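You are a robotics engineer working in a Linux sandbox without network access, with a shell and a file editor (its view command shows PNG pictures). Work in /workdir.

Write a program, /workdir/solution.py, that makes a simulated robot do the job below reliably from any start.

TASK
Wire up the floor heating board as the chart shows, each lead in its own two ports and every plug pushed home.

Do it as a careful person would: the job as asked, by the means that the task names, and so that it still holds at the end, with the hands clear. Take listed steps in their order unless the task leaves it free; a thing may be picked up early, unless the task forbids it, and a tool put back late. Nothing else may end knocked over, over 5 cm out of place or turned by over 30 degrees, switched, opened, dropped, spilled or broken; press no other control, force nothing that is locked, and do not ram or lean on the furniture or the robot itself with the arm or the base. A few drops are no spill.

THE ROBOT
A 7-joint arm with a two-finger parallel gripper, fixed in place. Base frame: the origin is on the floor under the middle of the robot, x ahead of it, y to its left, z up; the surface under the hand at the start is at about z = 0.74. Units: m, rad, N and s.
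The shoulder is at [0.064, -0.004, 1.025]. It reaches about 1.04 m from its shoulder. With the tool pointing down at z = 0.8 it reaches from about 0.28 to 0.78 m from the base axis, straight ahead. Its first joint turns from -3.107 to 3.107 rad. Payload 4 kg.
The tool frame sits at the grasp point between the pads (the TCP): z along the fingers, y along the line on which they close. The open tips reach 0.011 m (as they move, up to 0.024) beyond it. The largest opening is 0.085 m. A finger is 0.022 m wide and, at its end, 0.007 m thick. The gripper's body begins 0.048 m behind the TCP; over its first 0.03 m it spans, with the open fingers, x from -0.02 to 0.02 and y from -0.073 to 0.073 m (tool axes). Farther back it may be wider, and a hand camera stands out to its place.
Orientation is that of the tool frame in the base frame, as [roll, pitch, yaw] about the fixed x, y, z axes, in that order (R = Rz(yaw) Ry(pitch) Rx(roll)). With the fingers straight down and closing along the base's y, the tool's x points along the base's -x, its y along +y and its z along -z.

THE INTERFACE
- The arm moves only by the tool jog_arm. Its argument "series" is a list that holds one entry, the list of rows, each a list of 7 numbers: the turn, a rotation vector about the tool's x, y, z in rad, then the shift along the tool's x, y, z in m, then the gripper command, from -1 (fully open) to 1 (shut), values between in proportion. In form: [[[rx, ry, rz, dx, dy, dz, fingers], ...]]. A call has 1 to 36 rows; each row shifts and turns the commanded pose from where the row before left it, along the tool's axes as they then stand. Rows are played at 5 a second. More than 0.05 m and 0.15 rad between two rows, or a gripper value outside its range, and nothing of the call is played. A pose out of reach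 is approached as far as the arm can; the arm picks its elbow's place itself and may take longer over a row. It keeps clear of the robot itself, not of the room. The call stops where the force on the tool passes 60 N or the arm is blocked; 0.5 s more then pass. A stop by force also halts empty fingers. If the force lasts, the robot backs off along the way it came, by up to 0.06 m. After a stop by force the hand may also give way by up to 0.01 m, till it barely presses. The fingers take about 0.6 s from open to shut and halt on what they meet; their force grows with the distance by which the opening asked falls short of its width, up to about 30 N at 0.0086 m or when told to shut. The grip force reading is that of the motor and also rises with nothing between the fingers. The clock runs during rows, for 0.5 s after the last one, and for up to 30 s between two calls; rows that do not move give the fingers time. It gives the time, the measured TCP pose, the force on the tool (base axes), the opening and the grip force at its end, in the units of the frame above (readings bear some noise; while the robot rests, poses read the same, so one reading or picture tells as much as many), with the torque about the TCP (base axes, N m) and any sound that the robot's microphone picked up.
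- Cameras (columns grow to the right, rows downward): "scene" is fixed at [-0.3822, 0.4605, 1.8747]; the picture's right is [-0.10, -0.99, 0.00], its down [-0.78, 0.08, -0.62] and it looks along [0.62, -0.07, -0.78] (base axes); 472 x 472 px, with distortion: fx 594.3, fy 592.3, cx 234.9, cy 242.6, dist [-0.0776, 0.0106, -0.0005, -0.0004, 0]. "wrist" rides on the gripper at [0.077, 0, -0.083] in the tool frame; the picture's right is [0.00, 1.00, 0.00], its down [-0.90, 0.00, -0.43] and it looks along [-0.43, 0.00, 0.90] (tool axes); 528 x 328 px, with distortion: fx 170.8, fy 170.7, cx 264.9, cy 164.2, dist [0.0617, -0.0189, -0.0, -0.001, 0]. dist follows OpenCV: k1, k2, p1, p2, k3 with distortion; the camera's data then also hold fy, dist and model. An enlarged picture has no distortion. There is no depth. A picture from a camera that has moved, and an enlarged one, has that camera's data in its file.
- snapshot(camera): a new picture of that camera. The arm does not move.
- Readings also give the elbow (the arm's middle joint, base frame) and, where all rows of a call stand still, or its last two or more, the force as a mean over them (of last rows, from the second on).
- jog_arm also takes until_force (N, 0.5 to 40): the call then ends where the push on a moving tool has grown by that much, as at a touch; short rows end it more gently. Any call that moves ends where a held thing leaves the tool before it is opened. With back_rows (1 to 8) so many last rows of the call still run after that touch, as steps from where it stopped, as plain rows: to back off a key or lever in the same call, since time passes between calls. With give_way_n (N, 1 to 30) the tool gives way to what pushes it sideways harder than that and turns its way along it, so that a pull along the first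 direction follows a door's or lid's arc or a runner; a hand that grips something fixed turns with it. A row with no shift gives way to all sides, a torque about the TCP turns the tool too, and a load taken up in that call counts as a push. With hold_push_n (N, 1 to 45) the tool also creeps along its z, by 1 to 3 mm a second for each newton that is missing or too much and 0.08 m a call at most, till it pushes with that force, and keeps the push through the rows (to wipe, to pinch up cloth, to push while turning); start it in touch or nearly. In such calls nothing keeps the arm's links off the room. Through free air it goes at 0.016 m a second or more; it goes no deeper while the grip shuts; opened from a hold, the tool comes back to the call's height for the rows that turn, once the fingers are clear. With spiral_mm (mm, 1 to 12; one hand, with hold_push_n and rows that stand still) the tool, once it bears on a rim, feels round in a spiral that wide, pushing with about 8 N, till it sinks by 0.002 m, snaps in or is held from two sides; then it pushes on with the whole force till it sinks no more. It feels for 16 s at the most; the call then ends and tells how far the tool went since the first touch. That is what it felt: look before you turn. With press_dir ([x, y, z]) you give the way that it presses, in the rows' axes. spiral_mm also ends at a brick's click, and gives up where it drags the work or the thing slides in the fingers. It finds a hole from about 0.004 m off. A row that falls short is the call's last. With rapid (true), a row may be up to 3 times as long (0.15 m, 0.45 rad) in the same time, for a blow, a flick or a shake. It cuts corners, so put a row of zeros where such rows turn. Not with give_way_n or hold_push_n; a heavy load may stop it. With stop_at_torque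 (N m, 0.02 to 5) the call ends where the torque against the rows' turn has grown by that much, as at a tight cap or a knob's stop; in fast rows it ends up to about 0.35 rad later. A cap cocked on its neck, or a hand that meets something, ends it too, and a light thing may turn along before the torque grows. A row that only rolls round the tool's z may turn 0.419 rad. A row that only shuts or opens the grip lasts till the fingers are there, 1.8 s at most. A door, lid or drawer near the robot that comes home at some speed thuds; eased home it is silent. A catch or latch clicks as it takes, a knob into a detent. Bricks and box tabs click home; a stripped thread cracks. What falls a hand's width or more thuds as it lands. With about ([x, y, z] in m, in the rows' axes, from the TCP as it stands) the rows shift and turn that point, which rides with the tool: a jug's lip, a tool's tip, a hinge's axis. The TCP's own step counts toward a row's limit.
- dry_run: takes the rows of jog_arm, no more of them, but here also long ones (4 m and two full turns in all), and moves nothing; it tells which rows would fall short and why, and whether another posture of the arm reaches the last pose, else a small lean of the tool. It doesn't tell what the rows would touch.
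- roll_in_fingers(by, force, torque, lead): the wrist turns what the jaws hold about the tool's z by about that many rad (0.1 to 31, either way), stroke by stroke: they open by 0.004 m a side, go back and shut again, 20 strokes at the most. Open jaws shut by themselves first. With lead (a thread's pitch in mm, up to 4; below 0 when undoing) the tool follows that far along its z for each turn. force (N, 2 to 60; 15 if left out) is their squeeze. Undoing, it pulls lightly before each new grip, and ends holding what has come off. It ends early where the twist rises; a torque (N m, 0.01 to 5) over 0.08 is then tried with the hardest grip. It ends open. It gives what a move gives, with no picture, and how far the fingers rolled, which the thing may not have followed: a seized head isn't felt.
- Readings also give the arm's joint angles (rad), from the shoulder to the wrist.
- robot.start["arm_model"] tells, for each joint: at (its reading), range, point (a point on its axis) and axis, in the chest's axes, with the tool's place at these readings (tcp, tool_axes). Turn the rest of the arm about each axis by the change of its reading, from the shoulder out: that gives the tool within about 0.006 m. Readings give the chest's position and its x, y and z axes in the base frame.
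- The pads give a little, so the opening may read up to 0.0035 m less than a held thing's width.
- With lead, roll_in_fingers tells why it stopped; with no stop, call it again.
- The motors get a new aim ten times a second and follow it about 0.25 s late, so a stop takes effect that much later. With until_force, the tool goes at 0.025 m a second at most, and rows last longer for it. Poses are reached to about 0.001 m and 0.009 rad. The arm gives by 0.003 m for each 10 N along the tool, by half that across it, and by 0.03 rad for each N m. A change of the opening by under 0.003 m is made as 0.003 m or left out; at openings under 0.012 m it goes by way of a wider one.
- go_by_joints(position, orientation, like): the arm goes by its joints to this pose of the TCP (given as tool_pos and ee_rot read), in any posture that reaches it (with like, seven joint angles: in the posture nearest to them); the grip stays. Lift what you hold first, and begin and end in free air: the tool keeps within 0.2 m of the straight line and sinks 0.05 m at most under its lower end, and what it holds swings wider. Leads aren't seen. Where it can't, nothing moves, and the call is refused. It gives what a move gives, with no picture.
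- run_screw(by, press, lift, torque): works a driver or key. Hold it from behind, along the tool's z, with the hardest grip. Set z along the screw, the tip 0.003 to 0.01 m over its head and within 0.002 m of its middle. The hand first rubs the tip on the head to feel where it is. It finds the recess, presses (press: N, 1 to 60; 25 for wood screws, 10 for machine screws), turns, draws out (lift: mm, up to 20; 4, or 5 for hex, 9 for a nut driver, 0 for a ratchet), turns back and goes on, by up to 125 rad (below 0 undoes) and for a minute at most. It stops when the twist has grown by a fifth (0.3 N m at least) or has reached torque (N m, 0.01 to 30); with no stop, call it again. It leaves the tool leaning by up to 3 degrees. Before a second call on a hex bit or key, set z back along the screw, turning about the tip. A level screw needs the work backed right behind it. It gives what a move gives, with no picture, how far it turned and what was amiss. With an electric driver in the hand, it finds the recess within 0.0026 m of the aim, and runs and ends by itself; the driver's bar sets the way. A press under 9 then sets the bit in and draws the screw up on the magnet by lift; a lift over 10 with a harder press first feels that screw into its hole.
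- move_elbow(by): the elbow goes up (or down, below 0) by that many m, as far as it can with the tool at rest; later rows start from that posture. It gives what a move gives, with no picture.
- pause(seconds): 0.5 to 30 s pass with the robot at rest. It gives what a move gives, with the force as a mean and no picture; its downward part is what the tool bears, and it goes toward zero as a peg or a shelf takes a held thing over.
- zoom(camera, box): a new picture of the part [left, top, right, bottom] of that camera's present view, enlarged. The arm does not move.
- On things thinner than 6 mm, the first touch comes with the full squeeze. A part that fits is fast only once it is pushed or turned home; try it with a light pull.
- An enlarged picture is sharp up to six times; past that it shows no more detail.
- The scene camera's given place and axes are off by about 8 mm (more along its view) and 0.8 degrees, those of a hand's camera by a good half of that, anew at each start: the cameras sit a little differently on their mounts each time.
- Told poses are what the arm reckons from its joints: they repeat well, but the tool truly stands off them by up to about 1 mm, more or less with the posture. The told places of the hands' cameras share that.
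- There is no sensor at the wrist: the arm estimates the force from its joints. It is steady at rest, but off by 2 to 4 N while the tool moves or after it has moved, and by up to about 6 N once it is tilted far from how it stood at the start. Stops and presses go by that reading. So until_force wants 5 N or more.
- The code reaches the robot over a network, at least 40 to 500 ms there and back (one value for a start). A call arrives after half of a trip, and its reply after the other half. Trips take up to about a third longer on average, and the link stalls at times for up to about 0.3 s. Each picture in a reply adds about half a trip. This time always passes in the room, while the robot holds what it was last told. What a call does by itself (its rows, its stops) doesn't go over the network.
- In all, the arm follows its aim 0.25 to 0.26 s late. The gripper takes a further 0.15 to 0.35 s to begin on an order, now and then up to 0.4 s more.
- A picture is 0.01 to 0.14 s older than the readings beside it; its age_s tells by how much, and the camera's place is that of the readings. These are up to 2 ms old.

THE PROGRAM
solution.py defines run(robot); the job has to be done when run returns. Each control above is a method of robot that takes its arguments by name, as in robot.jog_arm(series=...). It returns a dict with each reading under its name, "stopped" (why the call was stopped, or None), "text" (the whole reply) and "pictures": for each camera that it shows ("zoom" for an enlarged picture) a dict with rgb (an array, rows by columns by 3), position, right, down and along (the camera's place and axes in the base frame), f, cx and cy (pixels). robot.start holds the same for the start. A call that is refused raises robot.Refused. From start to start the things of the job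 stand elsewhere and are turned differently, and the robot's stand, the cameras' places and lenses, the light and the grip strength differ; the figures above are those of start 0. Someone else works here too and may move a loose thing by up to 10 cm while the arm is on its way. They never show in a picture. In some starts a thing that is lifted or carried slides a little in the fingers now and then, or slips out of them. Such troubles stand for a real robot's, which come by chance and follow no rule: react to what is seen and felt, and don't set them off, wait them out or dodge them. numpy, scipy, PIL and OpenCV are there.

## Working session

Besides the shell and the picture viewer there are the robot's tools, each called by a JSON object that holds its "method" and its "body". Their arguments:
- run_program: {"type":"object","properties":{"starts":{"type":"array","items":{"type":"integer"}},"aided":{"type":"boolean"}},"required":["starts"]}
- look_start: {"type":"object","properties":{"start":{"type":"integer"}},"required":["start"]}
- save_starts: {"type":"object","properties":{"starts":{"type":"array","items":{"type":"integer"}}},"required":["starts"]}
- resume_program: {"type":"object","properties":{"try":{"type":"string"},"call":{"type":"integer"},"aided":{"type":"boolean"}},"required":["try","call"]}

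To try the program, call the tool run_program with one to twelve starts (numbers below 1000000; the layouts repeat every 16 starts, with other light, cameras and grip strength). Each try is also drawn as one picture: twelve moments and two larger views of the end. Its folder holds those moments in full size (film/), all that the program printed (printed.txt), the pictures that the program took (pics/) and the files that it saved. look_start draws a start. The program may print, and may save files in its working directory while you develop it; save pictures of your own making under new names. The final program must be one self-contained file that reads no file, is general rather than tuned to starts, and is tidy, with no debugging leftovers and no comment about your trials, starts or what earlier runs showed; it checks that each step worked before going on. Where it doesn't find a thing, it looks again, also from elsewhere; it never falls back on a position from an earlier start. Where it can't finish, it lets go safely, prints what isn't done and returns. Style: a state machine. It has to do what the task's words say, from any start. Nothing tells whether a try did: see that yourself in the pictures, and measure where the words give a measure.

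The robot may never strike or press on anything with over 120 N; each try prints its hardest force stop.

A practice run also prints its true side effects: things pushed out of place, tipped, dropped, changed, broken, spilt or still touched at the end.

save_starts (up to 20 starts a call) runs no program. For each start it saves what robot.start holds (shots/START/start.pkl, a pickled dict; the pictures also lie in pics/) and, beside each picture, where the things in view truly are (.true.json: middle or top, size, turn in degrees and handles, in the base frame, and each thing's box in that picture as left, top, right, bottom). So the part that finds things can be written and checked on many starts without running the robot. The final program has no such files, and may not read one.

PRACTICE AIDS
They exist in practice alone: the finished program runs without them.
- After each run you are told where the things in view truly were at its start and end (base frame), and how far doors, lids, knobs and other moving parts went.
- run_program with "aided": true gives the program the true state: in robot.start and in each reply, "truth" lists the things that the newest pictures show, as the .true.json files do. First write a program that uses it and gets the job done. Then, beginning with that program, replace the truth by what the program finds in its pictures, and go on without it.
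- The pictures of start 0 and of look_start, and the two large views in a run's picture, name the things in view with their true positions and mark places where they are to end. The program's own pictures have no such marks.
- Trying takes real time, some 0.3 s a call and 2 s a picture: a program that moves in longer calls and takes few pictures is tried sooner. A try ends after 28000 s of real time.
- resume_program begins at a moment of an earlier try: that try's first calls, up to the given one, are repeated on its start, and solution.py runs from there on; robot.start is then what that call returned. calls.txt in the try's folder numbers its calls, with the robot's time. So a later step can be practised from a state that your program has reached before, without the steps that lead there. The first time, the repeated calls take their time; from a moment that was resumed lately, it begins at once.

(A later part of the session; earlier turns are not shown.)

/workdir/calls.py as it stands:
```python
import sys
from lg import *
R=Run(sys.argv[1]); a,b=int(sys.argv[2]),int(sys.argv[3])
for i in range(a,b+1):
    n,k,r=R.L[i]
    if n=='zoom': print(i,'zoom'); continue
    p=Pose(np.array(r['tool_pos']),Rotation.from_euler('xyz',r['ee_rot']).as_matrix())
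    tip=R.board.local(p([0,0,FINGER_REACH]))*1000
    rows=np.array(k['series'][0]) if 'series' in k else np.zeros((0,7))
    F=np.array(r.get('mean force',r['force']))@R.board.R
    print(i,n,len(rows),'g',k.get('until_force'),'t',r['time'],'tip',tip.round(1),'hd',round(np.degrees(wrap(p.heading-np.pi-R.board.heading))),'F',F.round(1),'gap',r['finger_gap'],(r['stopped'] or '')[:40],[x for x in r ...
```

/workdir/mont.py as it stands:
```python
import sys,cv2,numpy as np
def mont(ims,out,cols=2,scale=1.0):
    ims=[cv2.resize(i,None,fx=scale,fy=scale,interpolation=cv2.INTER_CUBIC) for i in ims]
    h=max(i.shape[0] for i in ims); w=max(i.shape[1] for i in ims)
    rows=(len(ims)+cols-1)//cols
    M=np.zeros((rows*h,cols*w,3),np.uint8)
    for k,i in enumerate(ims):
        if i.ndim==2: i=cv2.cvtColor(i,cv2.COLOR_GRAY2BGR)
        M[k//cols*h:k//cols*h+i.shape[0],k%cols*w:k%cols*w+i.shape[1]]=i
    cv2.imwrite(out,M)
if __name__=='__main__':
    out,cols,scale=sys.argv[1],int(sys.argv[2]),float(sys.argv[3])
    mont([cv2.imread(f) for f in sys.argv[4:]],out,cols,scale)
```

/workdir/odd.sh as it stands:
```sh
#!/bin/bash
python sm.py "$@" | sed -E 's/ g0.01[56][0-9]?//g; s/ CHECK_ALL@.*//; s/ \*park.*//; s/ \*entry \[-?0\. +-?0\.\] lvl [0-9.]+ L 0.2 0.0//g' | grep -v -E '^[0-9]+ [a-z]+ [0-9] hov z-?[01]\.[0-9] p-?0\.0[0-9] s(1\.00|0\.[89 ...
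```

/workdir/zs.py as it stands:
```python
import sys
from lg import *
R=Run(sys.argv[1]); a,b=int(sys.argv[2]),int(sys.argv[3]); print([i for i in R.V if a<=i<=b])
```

View /workdir/runs/023_start606/film.png

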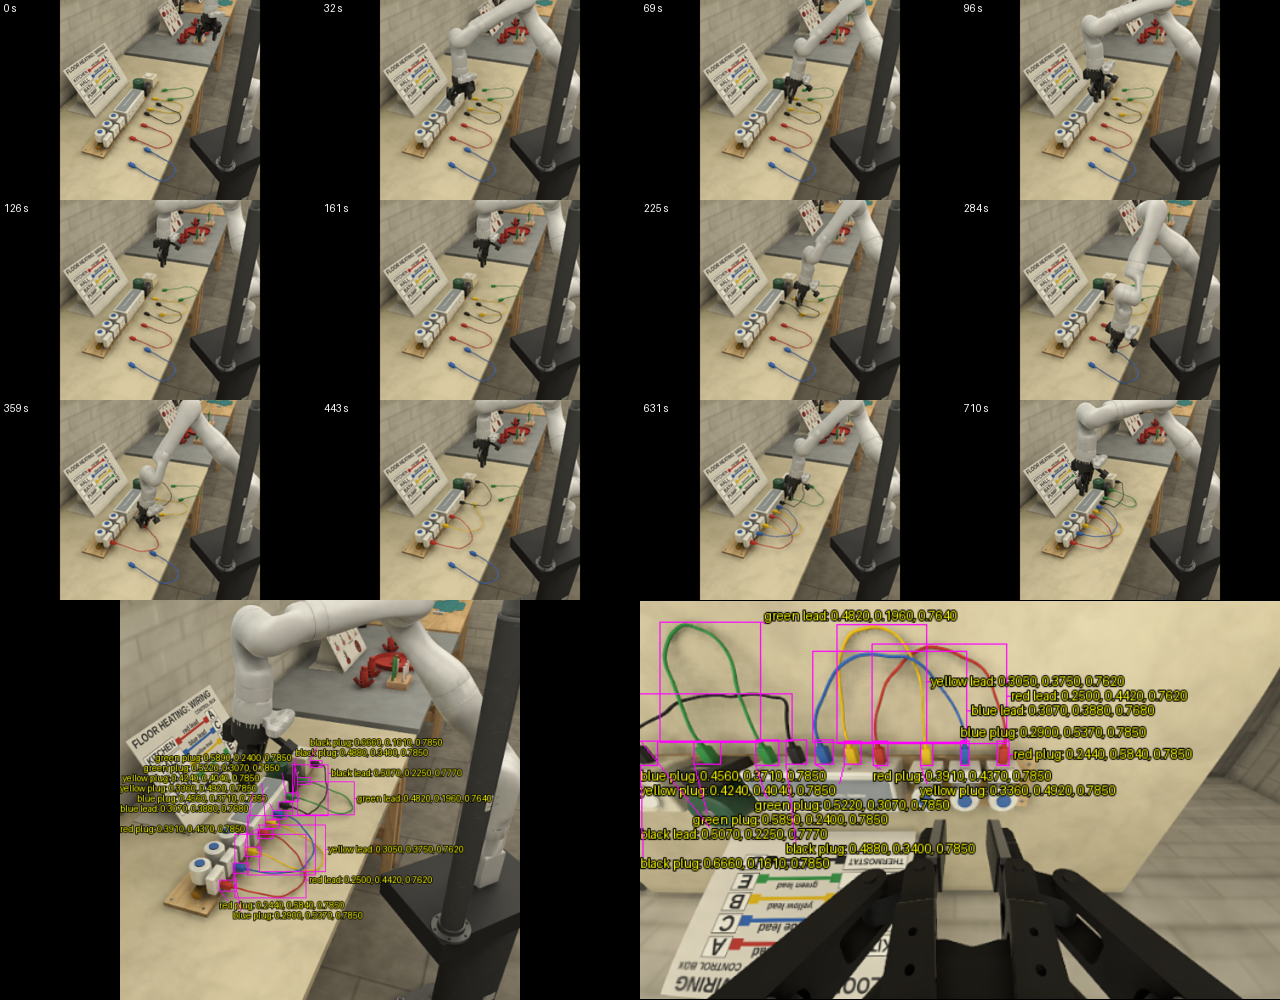

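{"method": "run_program", "body": {"starts": [123456,123490,123507,123524,123541,123558,123575,123592,123609,123643,123660,123677]}}

```text
start 123456: the program ran to its end; ended at 676 s after 351 calls; force stops 0; side effects: none; picture: runs/024_start123456/film.png
truly, at the start (base frame, m): red lead middle [0.299, 0.287, 0.744]; red plug middle [0.366, 0.392, 0.748], turned -57.0 degrees; red plug middle [0.42, 0.291, 0.748], turned -60.0 degrees; blue lead middle [0.146, 0.467, 0.743]; blue plug middle [0.213, 0.569, 0.748], turned -60.0 degrees; blue plug middle [0.268, 0.472, 0.748], turned -60.0 degrees; yellow lead middle [0.388, 0.27, 0.743]; yellow plug middle [0.459, 0.369, 0.748], turned -63.0 degrees; yellow plug middle [0.51, 0.269, 0.748], turned -62.0 degrees; green lead middle [0.516, 0.024, 0.742]; green plug middle [0.583, 0.128, 0.748], turned -52.0 degrees; green plug middle [0.626, 0.047, 0.748], turned -52.0 degrees; black lead middle [0.527, 0.135, 0.743]; black plug middle [0.563, 0.252, 0.748], turned -44.0 degrees; black plug middle [0.643, 0.173, 0.748], turned -44.0 degrees
truly, at the end (base frame, m): red lead middle [0.321, 0.441, 0.762]; red plug middle [0.315, 0.584, 0.785], turned -45.0 degrees; red plug middle [0.462, 0.437, 0.785], turned -45.0 degrees; blue lead middle [0.378, 0.388, 0.768]; blue plug middle [0.361, 0.538, 0.785], turned -45.0 degrees; blue plug middle [0.527, 0.372, 0.785], turned -46.0 degrees; yellow lead middle [0.377, 0.373, 0.762]; yellow plug middle [0.406, 0.491, 0.785], turned -45.0 degrees; yellow plug middle [0.495, 0.404, 0.785], turned -45.0 degrees; green lead middle [0.551, 0.199, 0.762]; green plug middle [0.592, 0.307, 0.785], turned -45.0 degrees; green plug middle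 [0.659, 0.24, 0.785], turned -45.0 degrees; black lead middle [0.584, 0.186, 0.77]; black plug middle [0.56, 0.339, 0.785], turned -44.0 degrees; black plug middle [0.737, 0.162, 0.785], turned -45.0 degrees; wiring chart middle [0.68, 0.673, 0.873], turned -47.0 degrees
All ten plugs are home.

start 123490: the program ran to its end; ended at 581 s after 352 calls; force stops 0; side effects: none; picture: runs/024_start123490/film.png
truly, at the start (base frame, m): red lead middle [0.392, 0.228, 0.742]; red plug middle [0.381, 0.35, 0.748], turned -23.0 degrees; red plug middle [0.486, 0.306, 0.748], turned -22.0 degrees; blue lead middle [0.259, 0.459, 0.743]; blue plug middle [0.294, 0.576, 0.748], turned -44.0 degrees; blue plug middle [0.375, 0.499, 0.748], turned -44.0 degrees; yellow lead middle [0.439, 0.312, 0.743]; yellow plug middle [0.497, 0.42, 0.748], turned -56.0 degrees; yellow plug middle [0.559, 0.327, 0.748], turned -56.0 degrees; green lead middle [0.637, 0.038, 0.744]; green plug middle [0.646, 0.162, 0.748], turned -32.0 degrees; green plug middle [0.741, 0.099, 0.748], turned -32.0 degrees; black lead middle [0.597, 0.145, 0.743]; black plug middle [0.633, 0.262, 0.748], turned -44.0 degrees; black plug middle [0.713, 0.184, 0.748], turned -44.0 degrees
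truly, at the end (base frame, m): red lead middle [0.391, 0.441, 0.762]; red plug middle [0.386, 0.584, 0.785], turned -44.0 degrees; red plug middle [0.533, 0.437, 0.785], turned -45.0 degrees; blue lead middle [0.448, 0.389, 0.767]; blue plug middle [0.432, 0.538, 0.784], turned -45.0 degrees; blue plug middle [0.598, 0.372, 0.785], turned -45.0 degrees; yellow lead middle [0.447, 0.375, 0.761]; yellow plug middle [0.478, 0.492, 0.785], turned -45.0 degrees; yellow plug middle [0.565, 0.404, 0.785], turned -45.0 degrees; green lead middle [0.621, 0.199, 0.762]; green plug middle [0.663, 0.307, 0.785], turned -45.0 degrees; green plug middle [0.729, 0.239, 0.785], turned -45.0 degrees; black lead middle [0.655, 0.187, 0.769]; black plug middle [0.63, 0.339, 0.785], turned -45.0 degrees; black plug middle [0.808, 0.162, 0.785], turned -45.0 degrees
All ten plugs are home.

start 123507: the program ran to its end; ended at 636 s after 354 calls; force stops 0; side effects: none; picture: runs/024_start123507/film.png
truly, at the start (base frame, m): red lead middle [0.241, 0.301, 0.743]; red plug middle [0.253, 0.419, 0.748], turned -38.0 degrees; red plug middle [0.358, 0.357, 0.748], turned -38.0 degrees; blue lead middle [0.065, 0.573, 0.743]; blue plug middle [0.111, 0.687, 0.748], turned -49.0 degrees; blue plug middle [0.184, 0.602, 0.748], turned -49.0 degrees; yellow lead middle [0.267, 0.307, 0.744]; yellow plug middle [0.33, 0.413, 0.748], turned -58.0 degrees; yellow plug middle [0.394, 0.308, 0.748], turned -63.0 degrees; green lead middle [0.559, 0.057, 0.743]; green plug middle [0.589, 0.175, 0.748], turned -42.0 degrees; green plug middle [0.673, 0.101, 0.748], turned -41.0 degrees; black lead middle [0.383, 0.209, 0.743]; black plug middle [0.444, 0.315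, 0.748], turned -57.0 degrees; black plug middle [0.505, 0.221, 0.748], turned -57.0 degrees
truly, at the end (base frame, m): red lead middle [0.214, 0.477, 0.762]; red plug middle [0.209, 0.619, 0.785], turned -45.0 degrees; red plug middle [0.356, 0.472, 0.785], turned -45.0 degrees; blue lead middle [0.273, 0.425, 0.762]; blue plug middle [0.255, 0.573, 0.785], turned -45.0 degrees; blue plug middle [0.421, 0.407, 0.785], turned -45.0 degrees; yellow lead middle [0.27, 0.409, 0.763]; yellow plug middle [0.301, 0.527, 0.785], turned -45.0 degrees; yellow plug middle [0.389, 0.44, 0.785], turned -45.0 degrees; green lead middle [0.445, 0.234, 0.763]; green plug middle [0.486, 0.342, 0.785], turned -45.0 degrees; green plug middle [0.553, 0.275, 0.785], turned -45.0 degrees; black lead middle [0.48, 0.224, 0.762]; black plug middle [0.454, 0.375, 0.785], turned -45.0 degrees; black plug middle [0.631, 0.197, 0.785], turned -45.0 degrees; wiring chart middle [0.574, 0.675, 0.873], turned -40.0 degrees
All ten plugs are home.

start 123524: the program ran to its end; ended at 636 s after 350 calls; force stops 0; side effects: none; picture: runs/024_start123524/film.png
truly, at the start (base frame, m): red lead middle [0.311, 0.234, 0.742]; red plug middle [0.388, 0.33, 0.748], turned -66.0 degrees; red plug middle [0.433, 0.227, 0.748], turned -66.0 degrees; blue lead middle [0.297, 0.334, 0.743]; blue plug middle [0.297, 0.43, 0.748], turned -10.0 degrees; blue plug middle [0.407, 0.41, 0.748], turned -10.0 degrees; yellow lead middle [0.461, 0.2, 0.743]; yellow plug middle [0.473, 0.322, 0.748], turned -33.0 degrees; yellow plug middle [0.567, 0.261, 0.748], turned -33.0 degrees; green lead middle [0.505, 0.03, 0.741]; green plug middle [0.576, 0.13, 0.748], turned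 -62.0 degrees; green plug middle [0.627, 0.03, 0.748], turned -63.0 degrees; black lead middle [0.58, 0.097, 0.743]; black plug middle [0.615, 0.214, 0.748], turned -44.0 degrees; black plug middle [0.696, 0.136, 0.748], turned -44.0 degrees
truly, at the end (base frame, m): red lead middle [0.356, 0.407, 0.762]; red plug middle [0.35, 0.548, 0.785], turned -45.0 degrees; red plug middle [0.497, 0.401, 0.785], turned -45.0 degrees; blue lead middle [0.408, 0.368, 0.763]; blue plug middle [0.397, 0.502, 0.785], turned -45.0 degrees; blue plug middle [0.563, 0.336, 0.785], turned -45.0 degrees; yellow lead middle [0.411, 0.339, 0.763]; yellow plug middle [0.442, 0.456, 0.785], turned -45.0 degrees; yellow plug middle [0.53, 0.369, 0.785], turned -45.0 degrees; green lead middle [0.587, 0.162, 0.763]; green plug middle [0.628, 0.271, 0.785], turned -45.0 degrees; green plug middle [0.695, 0.204, 0.785], turned -45.0 degrees; black lead middle [0.621, 0.153, 0.762]; black plug middle [0.595, 0.304, 0.785], turned -45.0 degrees; black plug middle [0.773, 0.126, 0.785], turned -45.0 degrees; wiring chart middle [0.753, 0.499, 0.873], turned -43.0 degrees
All ten plugs are home.

start 123541: the program ran to its end; ended at 701 s after 372 calls; force stops 0; side effects: none; picture: runs/024_start123541/film.png
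truly, at the start (base frame, m): red lead middle [0.395, 0.179, 0.744]; red plug middle [0.454, 0.29, 0.748], turned -51.0 degrees; red plug middle [0.513, 0.194, 0.748], turned -54.0 degrees; blue lead middle [0.29, 0.233, 0.743]; blue plug middle [0.294, 0.355, 0.748], turned -29.0 degrees; blue plug middle [0.392, 0.3, 0.748], turned -31.0 degrees; yellow lead middle [0.456, 0.131, 0.743]; yellow plug middle [0.479, 0.252, 0.748], turned -39.0 degrees; yellow plug middle [0.566, 0.182, 0.748], turned -39.0 degrees; green lead middle [0.658, -0.132, 0.743]; green plug middle [0.653, -0.01, 0.748], turned -25.0 degrees; green plug middle [0.755, -0.057, 0.748], turned -25.0 degrees; black lead middle [0.539, -0.01, 0.743]; black plug middle [0.537, 0.112, 0.748], turned -27.0 degrees; black plug middle [0.637, 0.062, 0.748], turned -27.0 degrees
truly, at the end (base frame, m): red lead middle [0.356, 0.338, 0.77]; red plug middle [0.351, 0.478, 0.785], turned -44.0 degrees; red plug middle [0.497, 0.331, 0.785], turned -45.0 degrees; blue lead middle [0.419, 0.281, 0.762]; blue plug middle [0.396, 0.432, 0.785], turned -45.0 degrees; blue plug middle [0.562, 0.266, 0.785], turned -46.0 degrees; yellow lead middle [0.412, 0.267, 0.763]; yellow plug middle [0.442, 0.386, 0.785], turned -45.0 degrees; yellow plug middle [0.53, 0.298, 0.785], turned -45.0 degrees; green lead middle [0.586, 0.093, 0.763]; green plug middle [0.628, 0.201, 0.785], turned -45.0 degrees; green plug middle [0.695, 0.133, 0.785], turned -45.0 degrees; black lead middle [0.622, 0.082, 0.762]; black plug middle [0.595, 0.233, 0.785], turned -44.0 degrees; black plug middle [0.773, 0.056, 0.785], turned -45.0 degrees
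All ten plugs are home.

start 123558: the program ran to its end; ended at 663 s after 366 calls; force stops 0; side effects: none; picture: runs/024_start123558/film.png
truly, at the start (base frame, m): red lead middle [0.233, 0.311, 0.742]; red plug middle [0.302, 0.412, 0.748], turned -62.0 degrees; red plug middle [0.355, 0.313, 0.748], turned -62.0 degrees; blue lead middle [0.081, 0.569, 0.743]; blue plug middle [0.131, 0.68, 0.748], turned -51.0 degrees; blue plug middle [0.201, 0.593, 0.748], turned -51.0 degrees; yellow lead middle [0.331, 0.347, 0.743]; yellow plug middle [0.387, 0.456, 0.748], turned -55.0 degrees; yellow plug middle [0.452, 0.365, 0.748], turned -55.0 degrees; green lead middle [0.458, 0.135, 0.744]; green plug middle [0.483, 0.255, 0.748], turned -39.0 degrees; green plug middle [0.57, 0.185, 0.748], turned -39.0 degrees; black lead middle [0.397, 0.18, 0.743]; black plug middle [0.434, 0.296, 0.748], turned -45.0 degrees; black plug middle [0.513, 0.217, 0.748], turned -45.0 degrees
truly, at the end (base frame, m): red lead middle [0.252, 0.51, 0.762]; red plug middle [0.244, 0.654, 0.785], turned -44.0 degrees; red plug middle [0.391, 0.508, 0.785], turned -45.0 degrees; blue lead middle [0.307, 0.459, 0.768]; blue plug middle [0.29, 0.608, 0.785], turned -44.0 degrees; blue plug middle [0.456, 0.443, 0.785], turned -46.0 degrees; yellow lead middle [0.306, 0.444, 0.762]; yellow plug middle [0.336, 0.563, 0.785], turned -45.0 degrees; yellow plug middle [0.424, 0.475, 0.785], turned -45.0 degrees; green lead middle [0.48, 0.269, 0.762]; green plug middle [0.521, 0.377, 0.785], turned -45.0 degrees; green plug middle [0.589, 0.31, 0.785], turned -45.0 degrees; black lead middle [0.513, 0.256, 0.77]; black plug middle [0.488, 0.409,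 0.785], turned -44.0 degrees; black plug middle [0.666, 0.232, 0.785], turned -45.0 degrees; wiring chart middle [0.586, 0.695, 0.873], turned -41.0 degrees
All ten plugs are home.

start 123575: the program ran to its end; ended at 655 s after 380 calls; force stops 0; side effects: none; picture: runs/024_start123575/film.png
truly, at the start (base frame, m): red lead middle [0.395, 0.212, 0.743]; red plug middle [0.437, 0.329, 0.748], turned -48.0 degrees; red plug middle [0.511, 0.243, 0.748], turned -44.0 degrees; blue lead middle [0.258, 0.302, 0.743]; blue plug middle [0.286, 0.421, 0.748], turned -41.0 degrees; blue plug middle [0.371, 0.348, 0.748], turned -41.0 degrees; yellow lead middle [0.447, 0.137, 0.746]; yellow plug middle [0.466, 0.258, 0.748], turned -35.0 degrees; yellow plug middle [0.552, 0.193, 0.748], turned -32.0 degrees; green lead middle [0.74, -0.123, 0.743]; green plug middle [0.709, -0.005, 0.748], turned -13.0 degrees; green plug middle [0.818, -0.029, 0.748], turned -13.0 degrees; black lead middle [0.516, 0.062, 0.743]; black plug middle [0.589, 0.155, 0.748], turned -67.0 degrees; black plug middle [0.64, 0.06, 0.748], turned -65.0 degrees
truly, at the end (base frame, m): red lead middle [0.357, 0.333, 0.765]; red plug middle [0.351, 0.477, 0.785], turned -44.0 degrees; red plug middle [0.498, 0.331, 0.785], turned -45.0 degrees; blue lead middle [0.415, 0.284, 0.761]; blue plug middle [0.396, 0.432, 0.785], turned -45.0 degrees; blue plug middle [0.562, 0.266, 0.785], turned -45.0 degrees; yellow lead middle [0.404, 0.299, 0.774]; yellow plug middle [0.442, 0.385, 0.784], turned -43.0 degrees; yellow plug middle [0.53, 0.298, 0.785], turned -45.0 degrees; green lead middle [0.586, 0.092, 0.763]; green plug middle [0.627, 0.2, 0.785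], turned -45.0 degrees; green plug middle [0.694, 0.133, 0.785], turned -45.0 degrees; black lead middle [0.622, 0.082, 0.761]; black plug middle [0.595, 0.233, 0.785], turned -45.0 degrees; black plug middle [0.773, 0.056, 0.785], turned -45.0 degrees; wiring chart middle [0.725, 0.532, 0.873], turned -49.0 degrees
All ten plugs are home.

start 123592: the program ran to its end; ended at 597 s after 364 calls; force stops 0; side effects: none; picture: runs/024_start123592/film.png
truly, at the start (base frame, m): red lead middle [0.344, 0.161, 0.738]; red plug middle [0.368, 0.28, 0.748], turned -39.0 degrees; red plug middle [0.456, 0.21, 0.748], turned -39.0 degrees; blue lead middle [0.215, 0.335, 0.742]; blue plug middle [0.275, 0.441, 0.748], turned -57.0 degrees; blue plug middle [0.337, 0.348, 0.748], turned -57.0 degrees; yellow lead middle [0.393, 0.268, 0.743]; yellow plug middle [0.434, 0.384, 0.748], turned -47.0 degrees; yellow plug middle [0.511, 0.301, 0.748], turned -47.0 degrees; green lead middle [0.624, 0.011, 0.743]; green plug middle [0.722, 0.083, 0.748], turned -81.0 degrees; green plug middle [0.74, -0.028, 0.748], turned -81.0 degrees; black lead middle [0.524, 0.142, 0.743]; black plug middle [0.609, 0.23, 0.748], turned -71.0 degrees; black plug middle [0.645, 0.124, 0.748], turned -71.0 degrees
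truly, at the end (base frame, m): red lead middle [0.356, 0.406, 0.762]; red plug middle [0.351, 0.548, 0.785], turned -44.0 degrees; red plug middle [0.497, 0.401, 0.785], turned -45.0 degrees; blue lead middle [0.413, 0.353, 0.769]; blue plug middle [0.396, 0.503, 0.785], turned -45.0 degrees; blue plug middle [0.562, 0.336, 0.785], turned -45.0 degrees; yellow lead middle [0.412, 0.339, 0.762]; yellow plug middle [0.442, 0.456, 0.785], turned -45.0 degrees; yellow plug middle [0.53, 0.369, 0.785], turned -45.0 degrees; green lead middle [0.586, 0.163, 0.763]; green plug middle [0.628, 0.271, 0.785], turned -45.0 degrees; green plug middle [0.695, 0.204, 0.786], turned -45.0 degrees; black lead middle [0.622, 0.153, 0.762]; black plug middle [0.595, 0.304, 0.785], turned -45.0 degrees; black plug middle [0.772, 0.126, 0.785], turned -45.0 degrees
All ten plugs are home.

start 123609: the program ran to its end; ended at 587 s after 352 calls; force stops 0; side effects: none; picture: runs/024_start123609/film.png
truly, at the start (base frame, m): red lead middle [0.321, 0.181, 0.743]; red plug middle [0.323, 0.299, 0.748], turned -32.0 degrees; red plug middle [0.424, 0.251, 0.748], turned -29.0 degrees; blue lead middle [0.159, 0.442, 0.743]; blue plug middle [0.156, 0.564, 0.748], turned -25.0 degrees; blue plug middle [0.257, 0.516, 0.748], turned -25.0 degrees; yellow lead middle [0.378, 0.222, 0.743]; yellow plug middle [0.421, 0.338, 0.748], turned -49.0 degrees; yellow plug middle [0.495, 0.253, 0.748], turned -44.0 degrees; green lead middle [0.474, 0.035, 0.744]; green plug middle [0.49, 0.156, 0.748], turned -33.0 degrees; green plug middle [0.581, 0.093, 0.748], turned -34.0 degrees; black lead middle [0.503, 0.104, 0.743]; black plug middle [0.525, 0.224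, 0.748], turned -38.0 degrees; black plug middle [0.614, 0.156, 0.748], turned -38.0 degrees
truly, at the end (base frame, m): red lead middle [0.286, 0.405, 0.762]; red plug middle [0.28, 0.548, 0.785], turned -44.0 degrees; red plug middle [0.427, 0.401, 0.785], turned -45.0 degrees; blue lead middle [0.343, 0.353, 0.768]; blue plug middle [0.326, 0.502, 0.785], turned -45.0 degrees; blue plug middle [0.492, 0.337, 0.785], turned -46.0 degrees; yellow lead middle [0.342, 0.337, 0.762]; yellow plug middle [0.371, 0.456, 0.785], turned -45.0 degrees; yellow plug middle [0.459, 0.369, 0.785], turned -45.0 degrees; green lead middle [0.515, 0.164, 0.762]; green plug middle [0.557, 0.271, 0.785], turned -45.0 degrees; green plug middle [0.624, 0.204, 0.785], turned -45.0 degrees; black lead middle [0.549, 0.151, 0.77]; black plug middle [0.524, 0.304, 0.785], turned -44.0 degrees; black plug middle [0.702, 0.126, 0.785], turned -45.0 degrees
All ten plugs are home.

start 123643: the program ran to its end; ended at 763 s after 354 calls; force stops 0; side effects: none; picture: runs/024_start123643/film.png
truly, at the start (base frame, m): red lead middle [0.312, 0.284, 0.74]; red plug middle [0.349, 0.397, 0.748], turned -46.0 degrees; red plug middle [0.432, 0.318, 0.748], turned -49.0 degrees; blue lead middle [0.186, 0.515, 0.743]; blue plug middle [0.258, 0.614, 0.748], turned -63.0 degrees; blue plug middle [0.308, 0.514, 0.748], turned -63.0 degrees; yellow lead middle [0.405, 0.28, 0.744]; yellow plug middle [0.47, 0.389, 0.748], turned -54.0 degrees; yellow plug middle [0.522, 0.289, 0.748], turned -56.0 degrees; green lead middle [0.652, 0.095, 0.743]; green plug middle [0.747, 0.171, 0.748], turned -79.0 degrees; green plug middle [0.769, 0.061, 0.748],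 turned -79.0 degrees; black lead middle [0.447, 0.195, 0.744]; black plug middle [0.504, 0.315, 0.748], turned -47.0 degrees; black plug middle [0.557, 0.213, 0.748], turned -45.0 degrees
truly, at the end (base frame, m): red lead middle [0.355, 0.475, 0.767]; red plug middle [0.35, 0.619, 0.785], turned -45.0 degrees; red plug middle [0.497, 0.472, 0.785], turned -45.0 degrees; blue lead middle [0.413, 0.424, 0.767]; blue plug middle [0.396, 0.573, 0.785], turned -44.0 degrees; blue plug middle [0.562, 0.407, 0.785], turned -46.0 degrees; yellow lead middle [0.415, 0.407, 0.761]; yellow plug middle [0.442, 0.527, 0.785], turned -45.0 degrees; yellow plug middle [0.53, 0.44, 0.785], turned -45.0 degrees; green lead middle [0.588, 0.232, 0.762]; green plug middle [0.627, 0.341, 0.785], turned -45.0 degrees; green plug middle [0.695, 0.275, 0.785], turned -45.0 degrees; black lead middle [0.615, 0.226, 0.769]; black plug middle [0.595, 0.375, 0.785], turned -45.0 degrees; black plug middle [0.772, 0.198, 0.785], turned -48.0 degrees
All ten plugs are home.

start 123660: the program ran to its end; ended at 520 s after 317 calls; force stops 0; side effects: none; picture: runs/024_start123660/film.png
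truly, at the start (base frame, m): red lead middle [0.256, 0.315, 0.745]; red plug middle [0.305, 0.425, 0.749], turned -54.0 degrees; red plug middle [0.378, 0.338, 0.748], turned -51.0 degrees; blue lead middle [0.183, 0.359, 0.741]; blue plug middle [0.137, 0.475, 0.748], turned -7.0 degrees; blue plug middle [0.252, 0.457, 0.748], turned -5.0 degrees; yellow lead middle [0.264, 0.429, 0.743]; yellow plug middle [0.325, 0.535, 0.748], turned -57.0 degrees; yellow plug middle [0.386, 0.44, 0.748], turned -57.0 degrees; green lead middle [0.541, 0.052, 0.743]; green plug middle [0.555, 0.173, 0.748], turned -34.0 degrees; green plug middle [0.648, 0.111, 0.748], turned -34.0 degrees; black lead middle [0.461, 0.248, 0.743]; black plug middle [0.498, 0.365, 0.748], turned -45.0 degrees; black plug middle [0.577, 0.286, 0.748], turned -45.0 degrees
truly, at the end (base frame, m): red lead middle [0.249, 0.511, 0.764]; red plug middle [0.244, 0.654, 0.785], turned -44.0 degrees; red plug middle [0.391, 0.507, 0.784], turned -46.0 degrees; blue lead middle [0.307, 0.459, 0.769]; blue plug middle [0.29, 0.609, 0.785], turned -45.0 degrees; blue plug middle [0.456, 0.443, 0.785], turned -45.0 degrees; yellow lead middle [0.304, 0.447, 0.762]; yellow plug middle [0.336, 0.563, 0.785], turned -45.0 degrees; yellow plug middle [0.424, 0.475, 0.785], turned -45.0 degrees; green lead middle [0.48, 0.269, 0.763]; green plug middle [0.522, 0.377, 0.785], turned -45.0 degrees; green plug middle [0.589, 0.31, 0.785], turned -45.0 degrees; black lead middle [0.516, 0.259, 0.762]; black plug middle [0.489, 0.41, 0.785], turned -44.0 degrees; black plug middle [0.667, 0.232, 0.785], turned -45.0 degrees
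All ten plugs are home.

start 123677: the program ran to its end; ended at 625 s after 354 calls; force stops 0; side effects: none; picture: runs/024_start123677/film.png
truly, at the start (base frame, m): red lead middle [0.251, 0.39, 0.743]; red plug middle [0.236, 0.511, 0.748], turned -20.0 degrees; red plug middle [0.341, 0.473, 0.748], turned -20.0 degrees; blue lead middle [0.117, 0.536, 0.743]; blue plug middle [0.11, 0.658, 0.748], turned -24.0 degrees; blue plug middle [0.213, 0.613, 0.748], turned -24.0 degrees; yellow lead middle [0.352, 0.307, 0.743]; yellow plug middle [0.371, 0.427, 0.748], turned -37.0 degrees; yellow plug middle [0.461, 0.361, 0.748], turned -37.0 degrees; green lead middle [0.622, 0.079, 0.743]; green plug middle [0.648, 0.199, 0.748], turned -40.0 degrees; green plug middle [0.735, 0.127, 0.748], turned -40.0 degrees; black lead middle [0.321, 0.202, 0.74]; black plug middle [0.342, 0.323, 0.749], turned -38.0 degrees; black plug middle [0.431, 0.254, 0.748], turned -38.0 degrees
truly, at the end (base frame, m): red lead middle [0.249, 0.512, 0.762]; red plug middle [0.244, 0.654, 0.785], turned -44.0 degrees; red plug middle [0.391, 0.507, 0.785], turned -46.0 degrees; blue lead middle [0.307, 0.459, 0.768]; blue plug middle [0.29, 0.609, 0.785], turned -45.0 degrees; blue plug middle [0.456, 0.443, 0.785], turned -46.0 degrees; yellow lead middle [0.306, 0.444, 0.762]; yellow plug middle [0.336, 0.563, 0.785], turned -45.0 degrees; yellow plug middle [0.424, 0.475, 0.785], turned -45.0 degrees; green lead middle [0.479, 0.269, 0.763]; green plug middle [0.522, 0.377, 0.785], turned -45.0 degrees; green plug middle [0.588, 0.31, 0.785], turned -45.0 degrees; black lead middle [0.516, 0.259, 0.762]; black plug middle [0.489, 0.41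, 0.785], turned -45.0 degrees; black plug middle [0.667, 0.232, 0.785], turned -45.0 degrees; wiring chart middle [0.604, 0.711, 0.873], turned -58.0 degrees
All ten plugs are home.
```

```bash
cd /workdir; ./odd.sh $(cd runs; ls -d 024_*) | grep -v -E '^[0-9]+ [a-z]+ [0-9] (\*entry[^h]*)?hov z-?[01]\.[0-9] p-?0\.0[0-9] s(1\.00|0\.[6-9][0-9]) (\*entry[^@]*)?@[0-9]+ ih -?[0123]\.[0-9] [^@<]* SNAP P-?[0-9.]+/[0-9]+ @[0-9]+ seat -?[01]\.[0-9] s[0-9.]+$' | cut -c1-250; grep -h ' board ' runs/024*/dbg.txt | awk '{print $(NF-1),$NF}' | cut -c1-5,19- | tr '\n' ';'; grep -h heard runs/02[34]*/dbg.txt | grep -v "'heard: snap'\]" | head
```

```text
== 024_start123456
304 blue 1 *entry [32. -0.] lvl 1.5 L 0.2 0.0 hov z0.4 p-0.01 s0.81 *entry [33.  0.] lvl 1.8 L 0.2 0.0 @314 ih -9.2 0.1 -0.7 p-0.03 s1.00 h 0.3 -0.3 SET_DOWN@314 *spot [-0.053  0.235] [-0.11  0.22]
== 024_start123490
71 yellow None hov z2.0 p0.03 s0.97 MOVE_ASIDE@78
87 red 0 hov z0.5 p-0.01 s0.31 @97 ih 0.4 -0.3 1.0 p0.04 s1.00 h -0.3 -0.4 P3.4/23 SNAP P-0.4/22 @109 seat -0.5 s0.99
193 green 7 hov z2.1 p0.03 s0.76 @203 ih 0.3 -0.1 -0.4 p-0.01 s1.00 h -0.2 -0.3 P4.1/25 SNAP P-0.1/22 @215 seat -0.4 s0.92
243 black 6 hov z2.0 p0.07 s0.63 @253 ih 0.2 0.0 -0.4 p-0.05 s1.00 h -0.3 -0.4 P4.3/18 SNAP P-0.1/15 @264 seat 0.5 s0.96
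320 blue 1 *entry [-15.  -0.] lvl 1.5 L 0.2 0.0 hov z2.3 p0.04 s0.84 *entry [-14.   0.] lvl 3.5 L 0.2 0.0 @330 ih 0.7 -0.2 -0.2 p-0.01 s1.00 h -0.1 -0.3 P2.4/15 SNAP P0.7/16 @341 seat -0.9 s0.94
== 024_start123507
== 024_start123524
31 red None hov z0.5 p-0.01 s0.42 MOVE_ASIDE@38 < stopped in row 4: force >
130 red 3 hov z3.9 p-0.08 s0.99 @140 ih 0.3 0.4 0.2 p-0.09 s1.00 h 0.1 -0.1 P2.4/14 SNAP P0.2/15 @151 seat -0.0 s0.98
== 024_start123541
88 blue None *entry [7. 0.] lvl 1.5 L 0.2 0.0 hov z0.9 p-0.04 s0.86 *entry [7. 0.] lvl 2.3 L 0.2 0.0 MOVE_ASIDE@95 < stopped in row 4: force >
120 red 3 hov z2.1 p0.10 s0.65 @130 ih -1.2 -0.1 -0.2 p0.00 s1.00 h 0.2 -0.1 P4.1/16 SNAP P-0.1/15 @141 seat 0.1 s1.00
271 blue 1 *entry [-25.  -0.] lvl 1.5 L 0.2 0.0 hov z0.8 p-0.05 s0.88 *entry [-26.   0.] lvl 2.1 L 0.2 0.0 @281 ih -0.8 1.2 2.0 p0.03 s0.44 h 0.4 -0.0 SET_DOWN@281 *spot [-0.045  0.236] [-0.11  0.22]
== 024_start123558
318 blue 1 *entry [41.  0.] lvl 1.5 L 0.2 0.0 hov z-0.0 p-0.01 s0.81 *entry [41. -0.] lvl 1.5 L 0.2 0.0 @328 ih -9.3 -0.3 -0.0 p-0.02 s1.00 h 0.1 -0.3 SET_DOWN@328 *spot [-0.053  0.235] [-0.11  0.22]
== 024_start123575
273 red 0 *entry [ -0. -35.] lvl 1.8 L 0.2 0.0 hov z1.7 p0.05 s0.84 *entry [  0. -35.] lvl 3.5 L 0.2 0.0 g0.0
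286 red 0 *entry [ -0. -37.] lvl 1.7 L 0.2 0.0 hov z0.7 p0.03 s1.00 *entry [ -0. -37.] lvl 2.4 L 0.2 0.0 < stopped in row 9: force > g0.0027 SET_DOWN@295
== 024_start123592
== 024_start123609
303 blue 1 *entry [35.  0.] lvl 1.5 L 0.2 0.0 hov z-0.0 p-0.01 s0.82 *entry [35.  0.] lvl 1.5 L 0.2 0.0 @313 ih -8.9 0.8 0.2 p-0.01 s1.00 h 0.3 -0.4 SET_DOWN@313 *spot [-0.053  0.236] [-0.11  0.22]
== 024_start123643
161 blue None hov z0.9 p-0.03 s0.71 MOVE_ASIDE@168
200 red None *entry [-45.  -0.] lvl 1.7 L 0.2 0.0 hov z1.4 p0.00 s0.88 *entry [-45.   0.] lvl 3.1 L 0.2 0.0 g0.0069
213 red None *entry [ 0. 17.] lvl 1.6 L 0.2 0.0 hov z1.4 p-0.00 s0.82 *entry [ 0. 17.] lvl 2.9 L 0.2 0.0 MOVE_ASIDE@220
323 red 0 hov z1.4 p0.04 s0.34 @333 ih -0.6 0.1 -0.2 p-0.05 s1.00 h -0.3 -1.0 P4.5/14 SNAP P0.4/12 @343 seat -0.4 s1.00
== 024_start123660
== 024_start123677
254 blue 1 *entry [19. -0.] lvl 1.5 L 0.2 0.0 hov z0.6 p-0.01 s0.80 *entry [19. -0.] lvl 2.0 L 0.2 0.0 @264 ih -6.6 0.7 -0.3 p-0.02 s1.00 h -0.1 -0.3 SET_DOWN@264 *spot [-0.051  0.236] [-0.11  0.22]
0.1325 35;0.0774 36;0.06085 35;0.0836 35;0.1116 36;0.0465 35;0.1081 35;0.104 35;0.0855 35;0.1238 35;0.0554 36;0.0883 37;[295]       [call 295 jog_arm t=519.4] stopped in row 9: the force on the tool changed by as much as was asked; the commanded pose now lies on the row's line, as far along as the tool got ['heard: thud']
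```

```bash
cd /workdir; sed -n '/^\[273\]/,/^\[312\]/p' runs/024_start123575/dbg.txt | cut -c1-200; python zs.py 024_start123575 268 312; python calls.py 024_start123575 278 298 | cut -c1-200
```

```text
[273] red (-0.131 0.134 41 1.00)
[273] green (-0.042 -0.389 31 1.00) (-0.130 -0.321 29 1.00)
[273] order ('red', 'green') 0.0 {('red', 'blue'), ('red', 'yellow')}
[273] -- INSPECT red 0 t 466.8
[275] plug [0.3839 0.277  0.7479] -3.7264773217146114
[275] *entry [ -0. -35.] lvl 1.8 L 0.2 0.0
[275] -- PICK_UP red 0 t 470.2
[277] hover [-0.2795 -0.4464  1.6817] 0.05197617546826224 0.8402777777777778
[277] *entry [  0. -35.] lvl 3.5 L 0.2 0.0
[280] gap 0.0 [ 5.2414 -0.3518 10.8324]
[281] -- SURVEY red 0 t 485.3
[286] red (-0.128 0.148 44 1.00)
[286] green (-0.042 -0.389 32 1.00) (-0.130 -0.321 29 1.00)
[286] order ('red', 'green') 0.0 {('red', 'blue'), ('red', 'yellow')}
[286] -- INSPECT red 0 t 493.5
[288] plug [0.3771 0.2899 0.7478] -1.3069400467043835
[288] *entry [ -0. -37.] lvl 1.7 L 0.2 0.0
[288] -- PICK_UP red 0 t 496.9
[290] hover [-0.1594 -0.118   0.6701] 0.033423801099179536 1.0
[290] *entry [ -0. -37.] lvl 2.4 L 0.2 0.0
[293] gap 0.016 [-0.8238  0.8564  1.2174]
[293] -- CARRY red 0 t 507.0
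[295]       [call 295 jog_arm t=519.4] stopped in row 9: the force on the tool changed by as much as was asked; the commanded pose now lies on the row's line, as far along as the tool got ['heard: thu
[295] gap 0.0027 F [10.4 -8.1 -5.5] [0. 0. 0.] [0.429, 0.808, -0.906, 1.827, -2.136, -0.82, -0.958]
[295] -- SET_DOWN red 0 t 519.4
[296] -- SURVEY red 0 t 522.0
[301] red (-0.034 0.271 23 1.00)
[301] green (-0.042 -0.389 32 1.00) (-0.130 -0.321 29 1.00)
[301] order ('red', 'green') 0.0 {('red', 'yellow')}
[301] -- INSPECT red 0 t 527.7
[303] plug [0.3567 0.4419 0.7475] -21.145598201601516
[303] *entry [-14.   0.] lvl 1.5 L 0.28 -0.16
[303] -- PICK_UP red 0 t 532.5
[305] hover [-0.1273 -0.1986  1.417 ] 0.006364121968060386 1.0
[305] *entry [-14.   0.] lvl 2.8 L 0.28 -0.16
[308] gap 0.0167 [0.5229 0.6647 1.1401]
[308] -- CARRY red 0 t 541.6
[310] gap 0.016 F [ 0.75 -0.99  0.36] [ 0.0841  0.1484 -0.367 ] [0.56, 0.829, -0.831, 1.854, -1.96, -0.723, -1.283]
[310] -- AIM red 0 t 549.3
[311] in hand [ 0.7569 -0.366   0.0525] [ 0.0079 -0.0013  0.0092] 1.0 hole [-0.      0.3215 -0.2206]
[311] -- PUSH red 0 t 549.3
[313] push 2 5.0 6.0 [-0.6114 -0.0852]
[314] push -1 4.4 9.1 [-0.5444 -0.0178]
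[315] push -4 3.5 13.5 [-0.5317  0.2199]
[316]       [call 316 jog_arm t=555.7] None ['heard: snap']
[316] push -7 -0.4 12.6 [-0.5703 -0.1623]
[316] -- RELEASE red 0 t 555.7
[319] -- CHECK_PLUG red 0 t 558.7
[322] seated [ 0.4459 -0.355  -0.2098] 0.9763313609467456
[322] -- SURVEY red 0 t 562.3
[326] green (-0.042 -0.389 31 1.00) (-0.130 -0.321 29 1.00)
[326] order ('green',) 12 set()
[326] -- INSPECT green 7 t 567.2
[328] plug [ 0.707  -0.0436  0.7473] -15.371876628922891
[328] *entry [0. 0.] lvl 1.5 L 0.2 0.0
[328] -- PICK_UP green 7 t 569.6
[330] hover [-0.0217 -0.2617  0.1985] -0.0056112465220954505 1.0
[330] *entry [0. 0.] lvl 1.5 L 0.2 0.0
[333] gap 0.016 [ 0.1888 -0.3306 -0.1534]
[333] -- CARRY green 7 t 578.3
[335] gap 0.016 F [ 1.1  -0.65 -0.49] [ 0.0057 -0.7058 -0.3997] [-0.295, 1.045, -1.042, 1.576, -2.105, -0.92, -0.234]
[335] -- AIM green 7 t 593.9
[336] in hand [ 0.413  -0.3123  0.2238] [0.0014 0.0082 0.0023] 1.0 hole [ 0.      0.1615 -0.4258]
[336] -- PUSH green 7 t 593.9
[338] push 2 4.7 4.3 [ 0.3668 -0.562 ]
[339] push -1 4.1 8.2 [ 0.3591 -0.5119]
[340]       [call 340 jog_arm t=599.1] None ['heard: snap']
[340] push -4 0.3 7.0 [ 0.2403 -0.5154]
[340] -- RELEASE green 7 t 599.1
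[343] -- CHECK_PLUG green 7 t 602.2
[346] seated [-0.6357 -0.0081 -0.5455] 0.9763313609467456
[346] -- SURVEY green 7 t 604.9
[348] green (-0.055 -0.353 -49 1.00)
[348] order ('green',) 0 {('green', 'black')}
[348] -- INSPECT green 8 t 607.0
[350] plug [ 0.7839 -0.0146  0.7472] -94.10837401901034
[350] *entry [0. 0.] lvl 1.5 L 0.2 0.08
[350] -- PICK_UP green 8 t 609.8
[352] hover [ 0.0364 -0.0137  0.184 ] -0.006542279092236043 1.0
[352] *entry [0. 0.] lvl 1.5 L 0.2 0.08
[355] gap 0.0163 [ 0.3646 -0.5262 -0.201 ]
[355] -- CARRY green 8 t 618.1
[357] gap 0.0163 F [ 0.73 -0.26  0.38] [-0.0471 -0.5588 -0.8215] [-0.382, 1.143, -1.093, 1.351, -2.122, -1.044, 0.016]
[357] -- AIM green 8 t 630.6
[358] in hand [-0.7414 -0.5515  0.5523] [-0.0064 -0.0037 -0.0062] 1.0 hole [ 0.      0.0857 -0.5632]
[358] -- PUSH green 8 t 630.6
[360] push 2 5.7 6.8 [ 0.4395 -0.096 ]
[361] push -1 4.9 10.7 [ 0.2674 -0.0251]
[362] push -4 3.9 15.7 [0.6139 0.135 ]
[363]       [call 363 jog_arm t=637.0] None ['heard: snap']
[363] push -7 -0.0 12.3 [ 0.6414 -0.1461]
[363] -- RELEASE green 8 t 637.0
[366] -- CHECK_PLUG green 8 t 640.0
[369] seated [-0.2828  0.7234 -0.4193] 0.9940828402366864
[369] -- SURVEY green 8 t 642.9
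[369] -- CHECK_ALL green 8 t 642.9
[371] seated [-0.3866  0.3529 -0.0916] 0.9709302325581395
[371] seated [-0.2548  0.7001 -0.2432] 0.9941860465116279
[373] seated [-1.002   0.2797 -0.4122] 0.9457831325301205
[373] seated [ 0.2422  0.2684 -0.2998] 0.9523809523809523
[375] seated [ 0.4908  0.2293 -0.2628] 0.9941176470588236
[375] seated [ 0.2138  0.5604 -0.2677] 0.9415204678362573
[375] seated [ 0.4714  0.4336 -0.4486] 0.9578313253012049
[377] seated [ 0.382  -0.6262 -0.3941] 1.0
[377] seated [ 0.2296 -0.1258 -0.3924] 0.9212121212121213
[377] seated [-1.2402 -0.4032 -0.4677] 0.9482758620689655
[377] -- WITHDRAW green 8 t 651.0
[269, 271, 273, 275, 277, 284, 286, 288, 290, 299, 301, 303, 305, 311]
278 jog_arm 3 g None t 474.2 tip [-112.9  106.1   13.4] hd 41 F [ 0.4 -0.7 -0.4] gap 0.0255  []
279 jog_arm 12 g 11 t 478.6 tip [-137.1  136.5  -36.9] hd 41 F [-1.3  2.   7.6] gap 0.0285  []
280 jog_arm 2 g None t 483.1 tip [-132.1  128.8  -30.1] hd 41 F [ 0.  -2.1 11.4] gap 0.0  []
281 jog_arm 1 g None t 485.3 tip [-132.7  128.8  -29.8] hd 41 F [1.5 0.1 0. ] gap 0.0258  []
282 jog_arm 5 g None t 487.0 tip [-133.9  132.8   90.8] hd 41 F [-0.3 -1.7 -1. ] gap 0.0258  []
283 jog_arm 7 g None t 489.8 tip [-93.3 180.  176.1] hd 0 F [-0.1 -0.9 -1.4] gap 0.0258  []
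284 zoom
285 jog_arm 10 g None t 493.5 tip [ -93.5 -180.1  176.3] hd 0 F [ 0.9  0.2 -0.8] gap 0.0258  []
286 zoom
287 jog_arm 11 g None t 496.9 tip [-73.3 202.4 115.6] hd 44 F [-0.1  0.8 -1.3] gap 0.0258  []
288 zoom
289 jog_arm 7 g None t 499.4 tip [-131.8  147.5   14.1] hd 44 F [ 1.6 -2.  -0.8] gap 0.0258  []
290 zoom
291 jog_arm 3 g None t 500.9 tip [-105.9  119.7   13.7] hd 44 F [ 1.  -0.6 -1.4] gap 0.0258  []
292 jog_arm 12 g 11 t 505.4 tip [-131.5  147.   -40.8] hd 44 F [ 0.1 -1.4  1.4] gap 0.0258  []
293 jog_arm 2 g None t 507.0 tip [-131.7  148.1  -40.7] hd 44 F [ 0.1 -0.6  2.1] gap 0.016  []
294 jog_arm 8 g 12 t 512.1 tip [-106.4  120.5   22.5] hd 44 F [ 0.7 -0.7 -1.2] gap 0.016  []
295 jog_arm 14 g 12 t 519.4 tip [-66.3 259.   19. ] hd 6 F [  1.6 -13.1  -5.5] gap 0.0027 stopped in row 9: the force on the tool  ['heard: thud']
296 jog_arm 1 g None t 522.0 tip [-65.6 254.6  17.7] hd 5 F [-0.5 -1.2 -2.4] gap 0.0258  []
297 jog_arm 3 g None t 523.2 tip [-66.5 261.6 104.4] hd 6 F [ 1.9 -2.3 -2. ] gap 0.0258  []
298 jog_arm 4 g None t 524.6 tip [-93.5 180.6 176.6] hd 0 F [ 2.6 -1.1 -1. ] gap 0.0258  []
```

```bash
cd /workdir; python lg.py 024_start123575 3 0.9 271 275 277 288 290 299
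```

```text
(no output)
```

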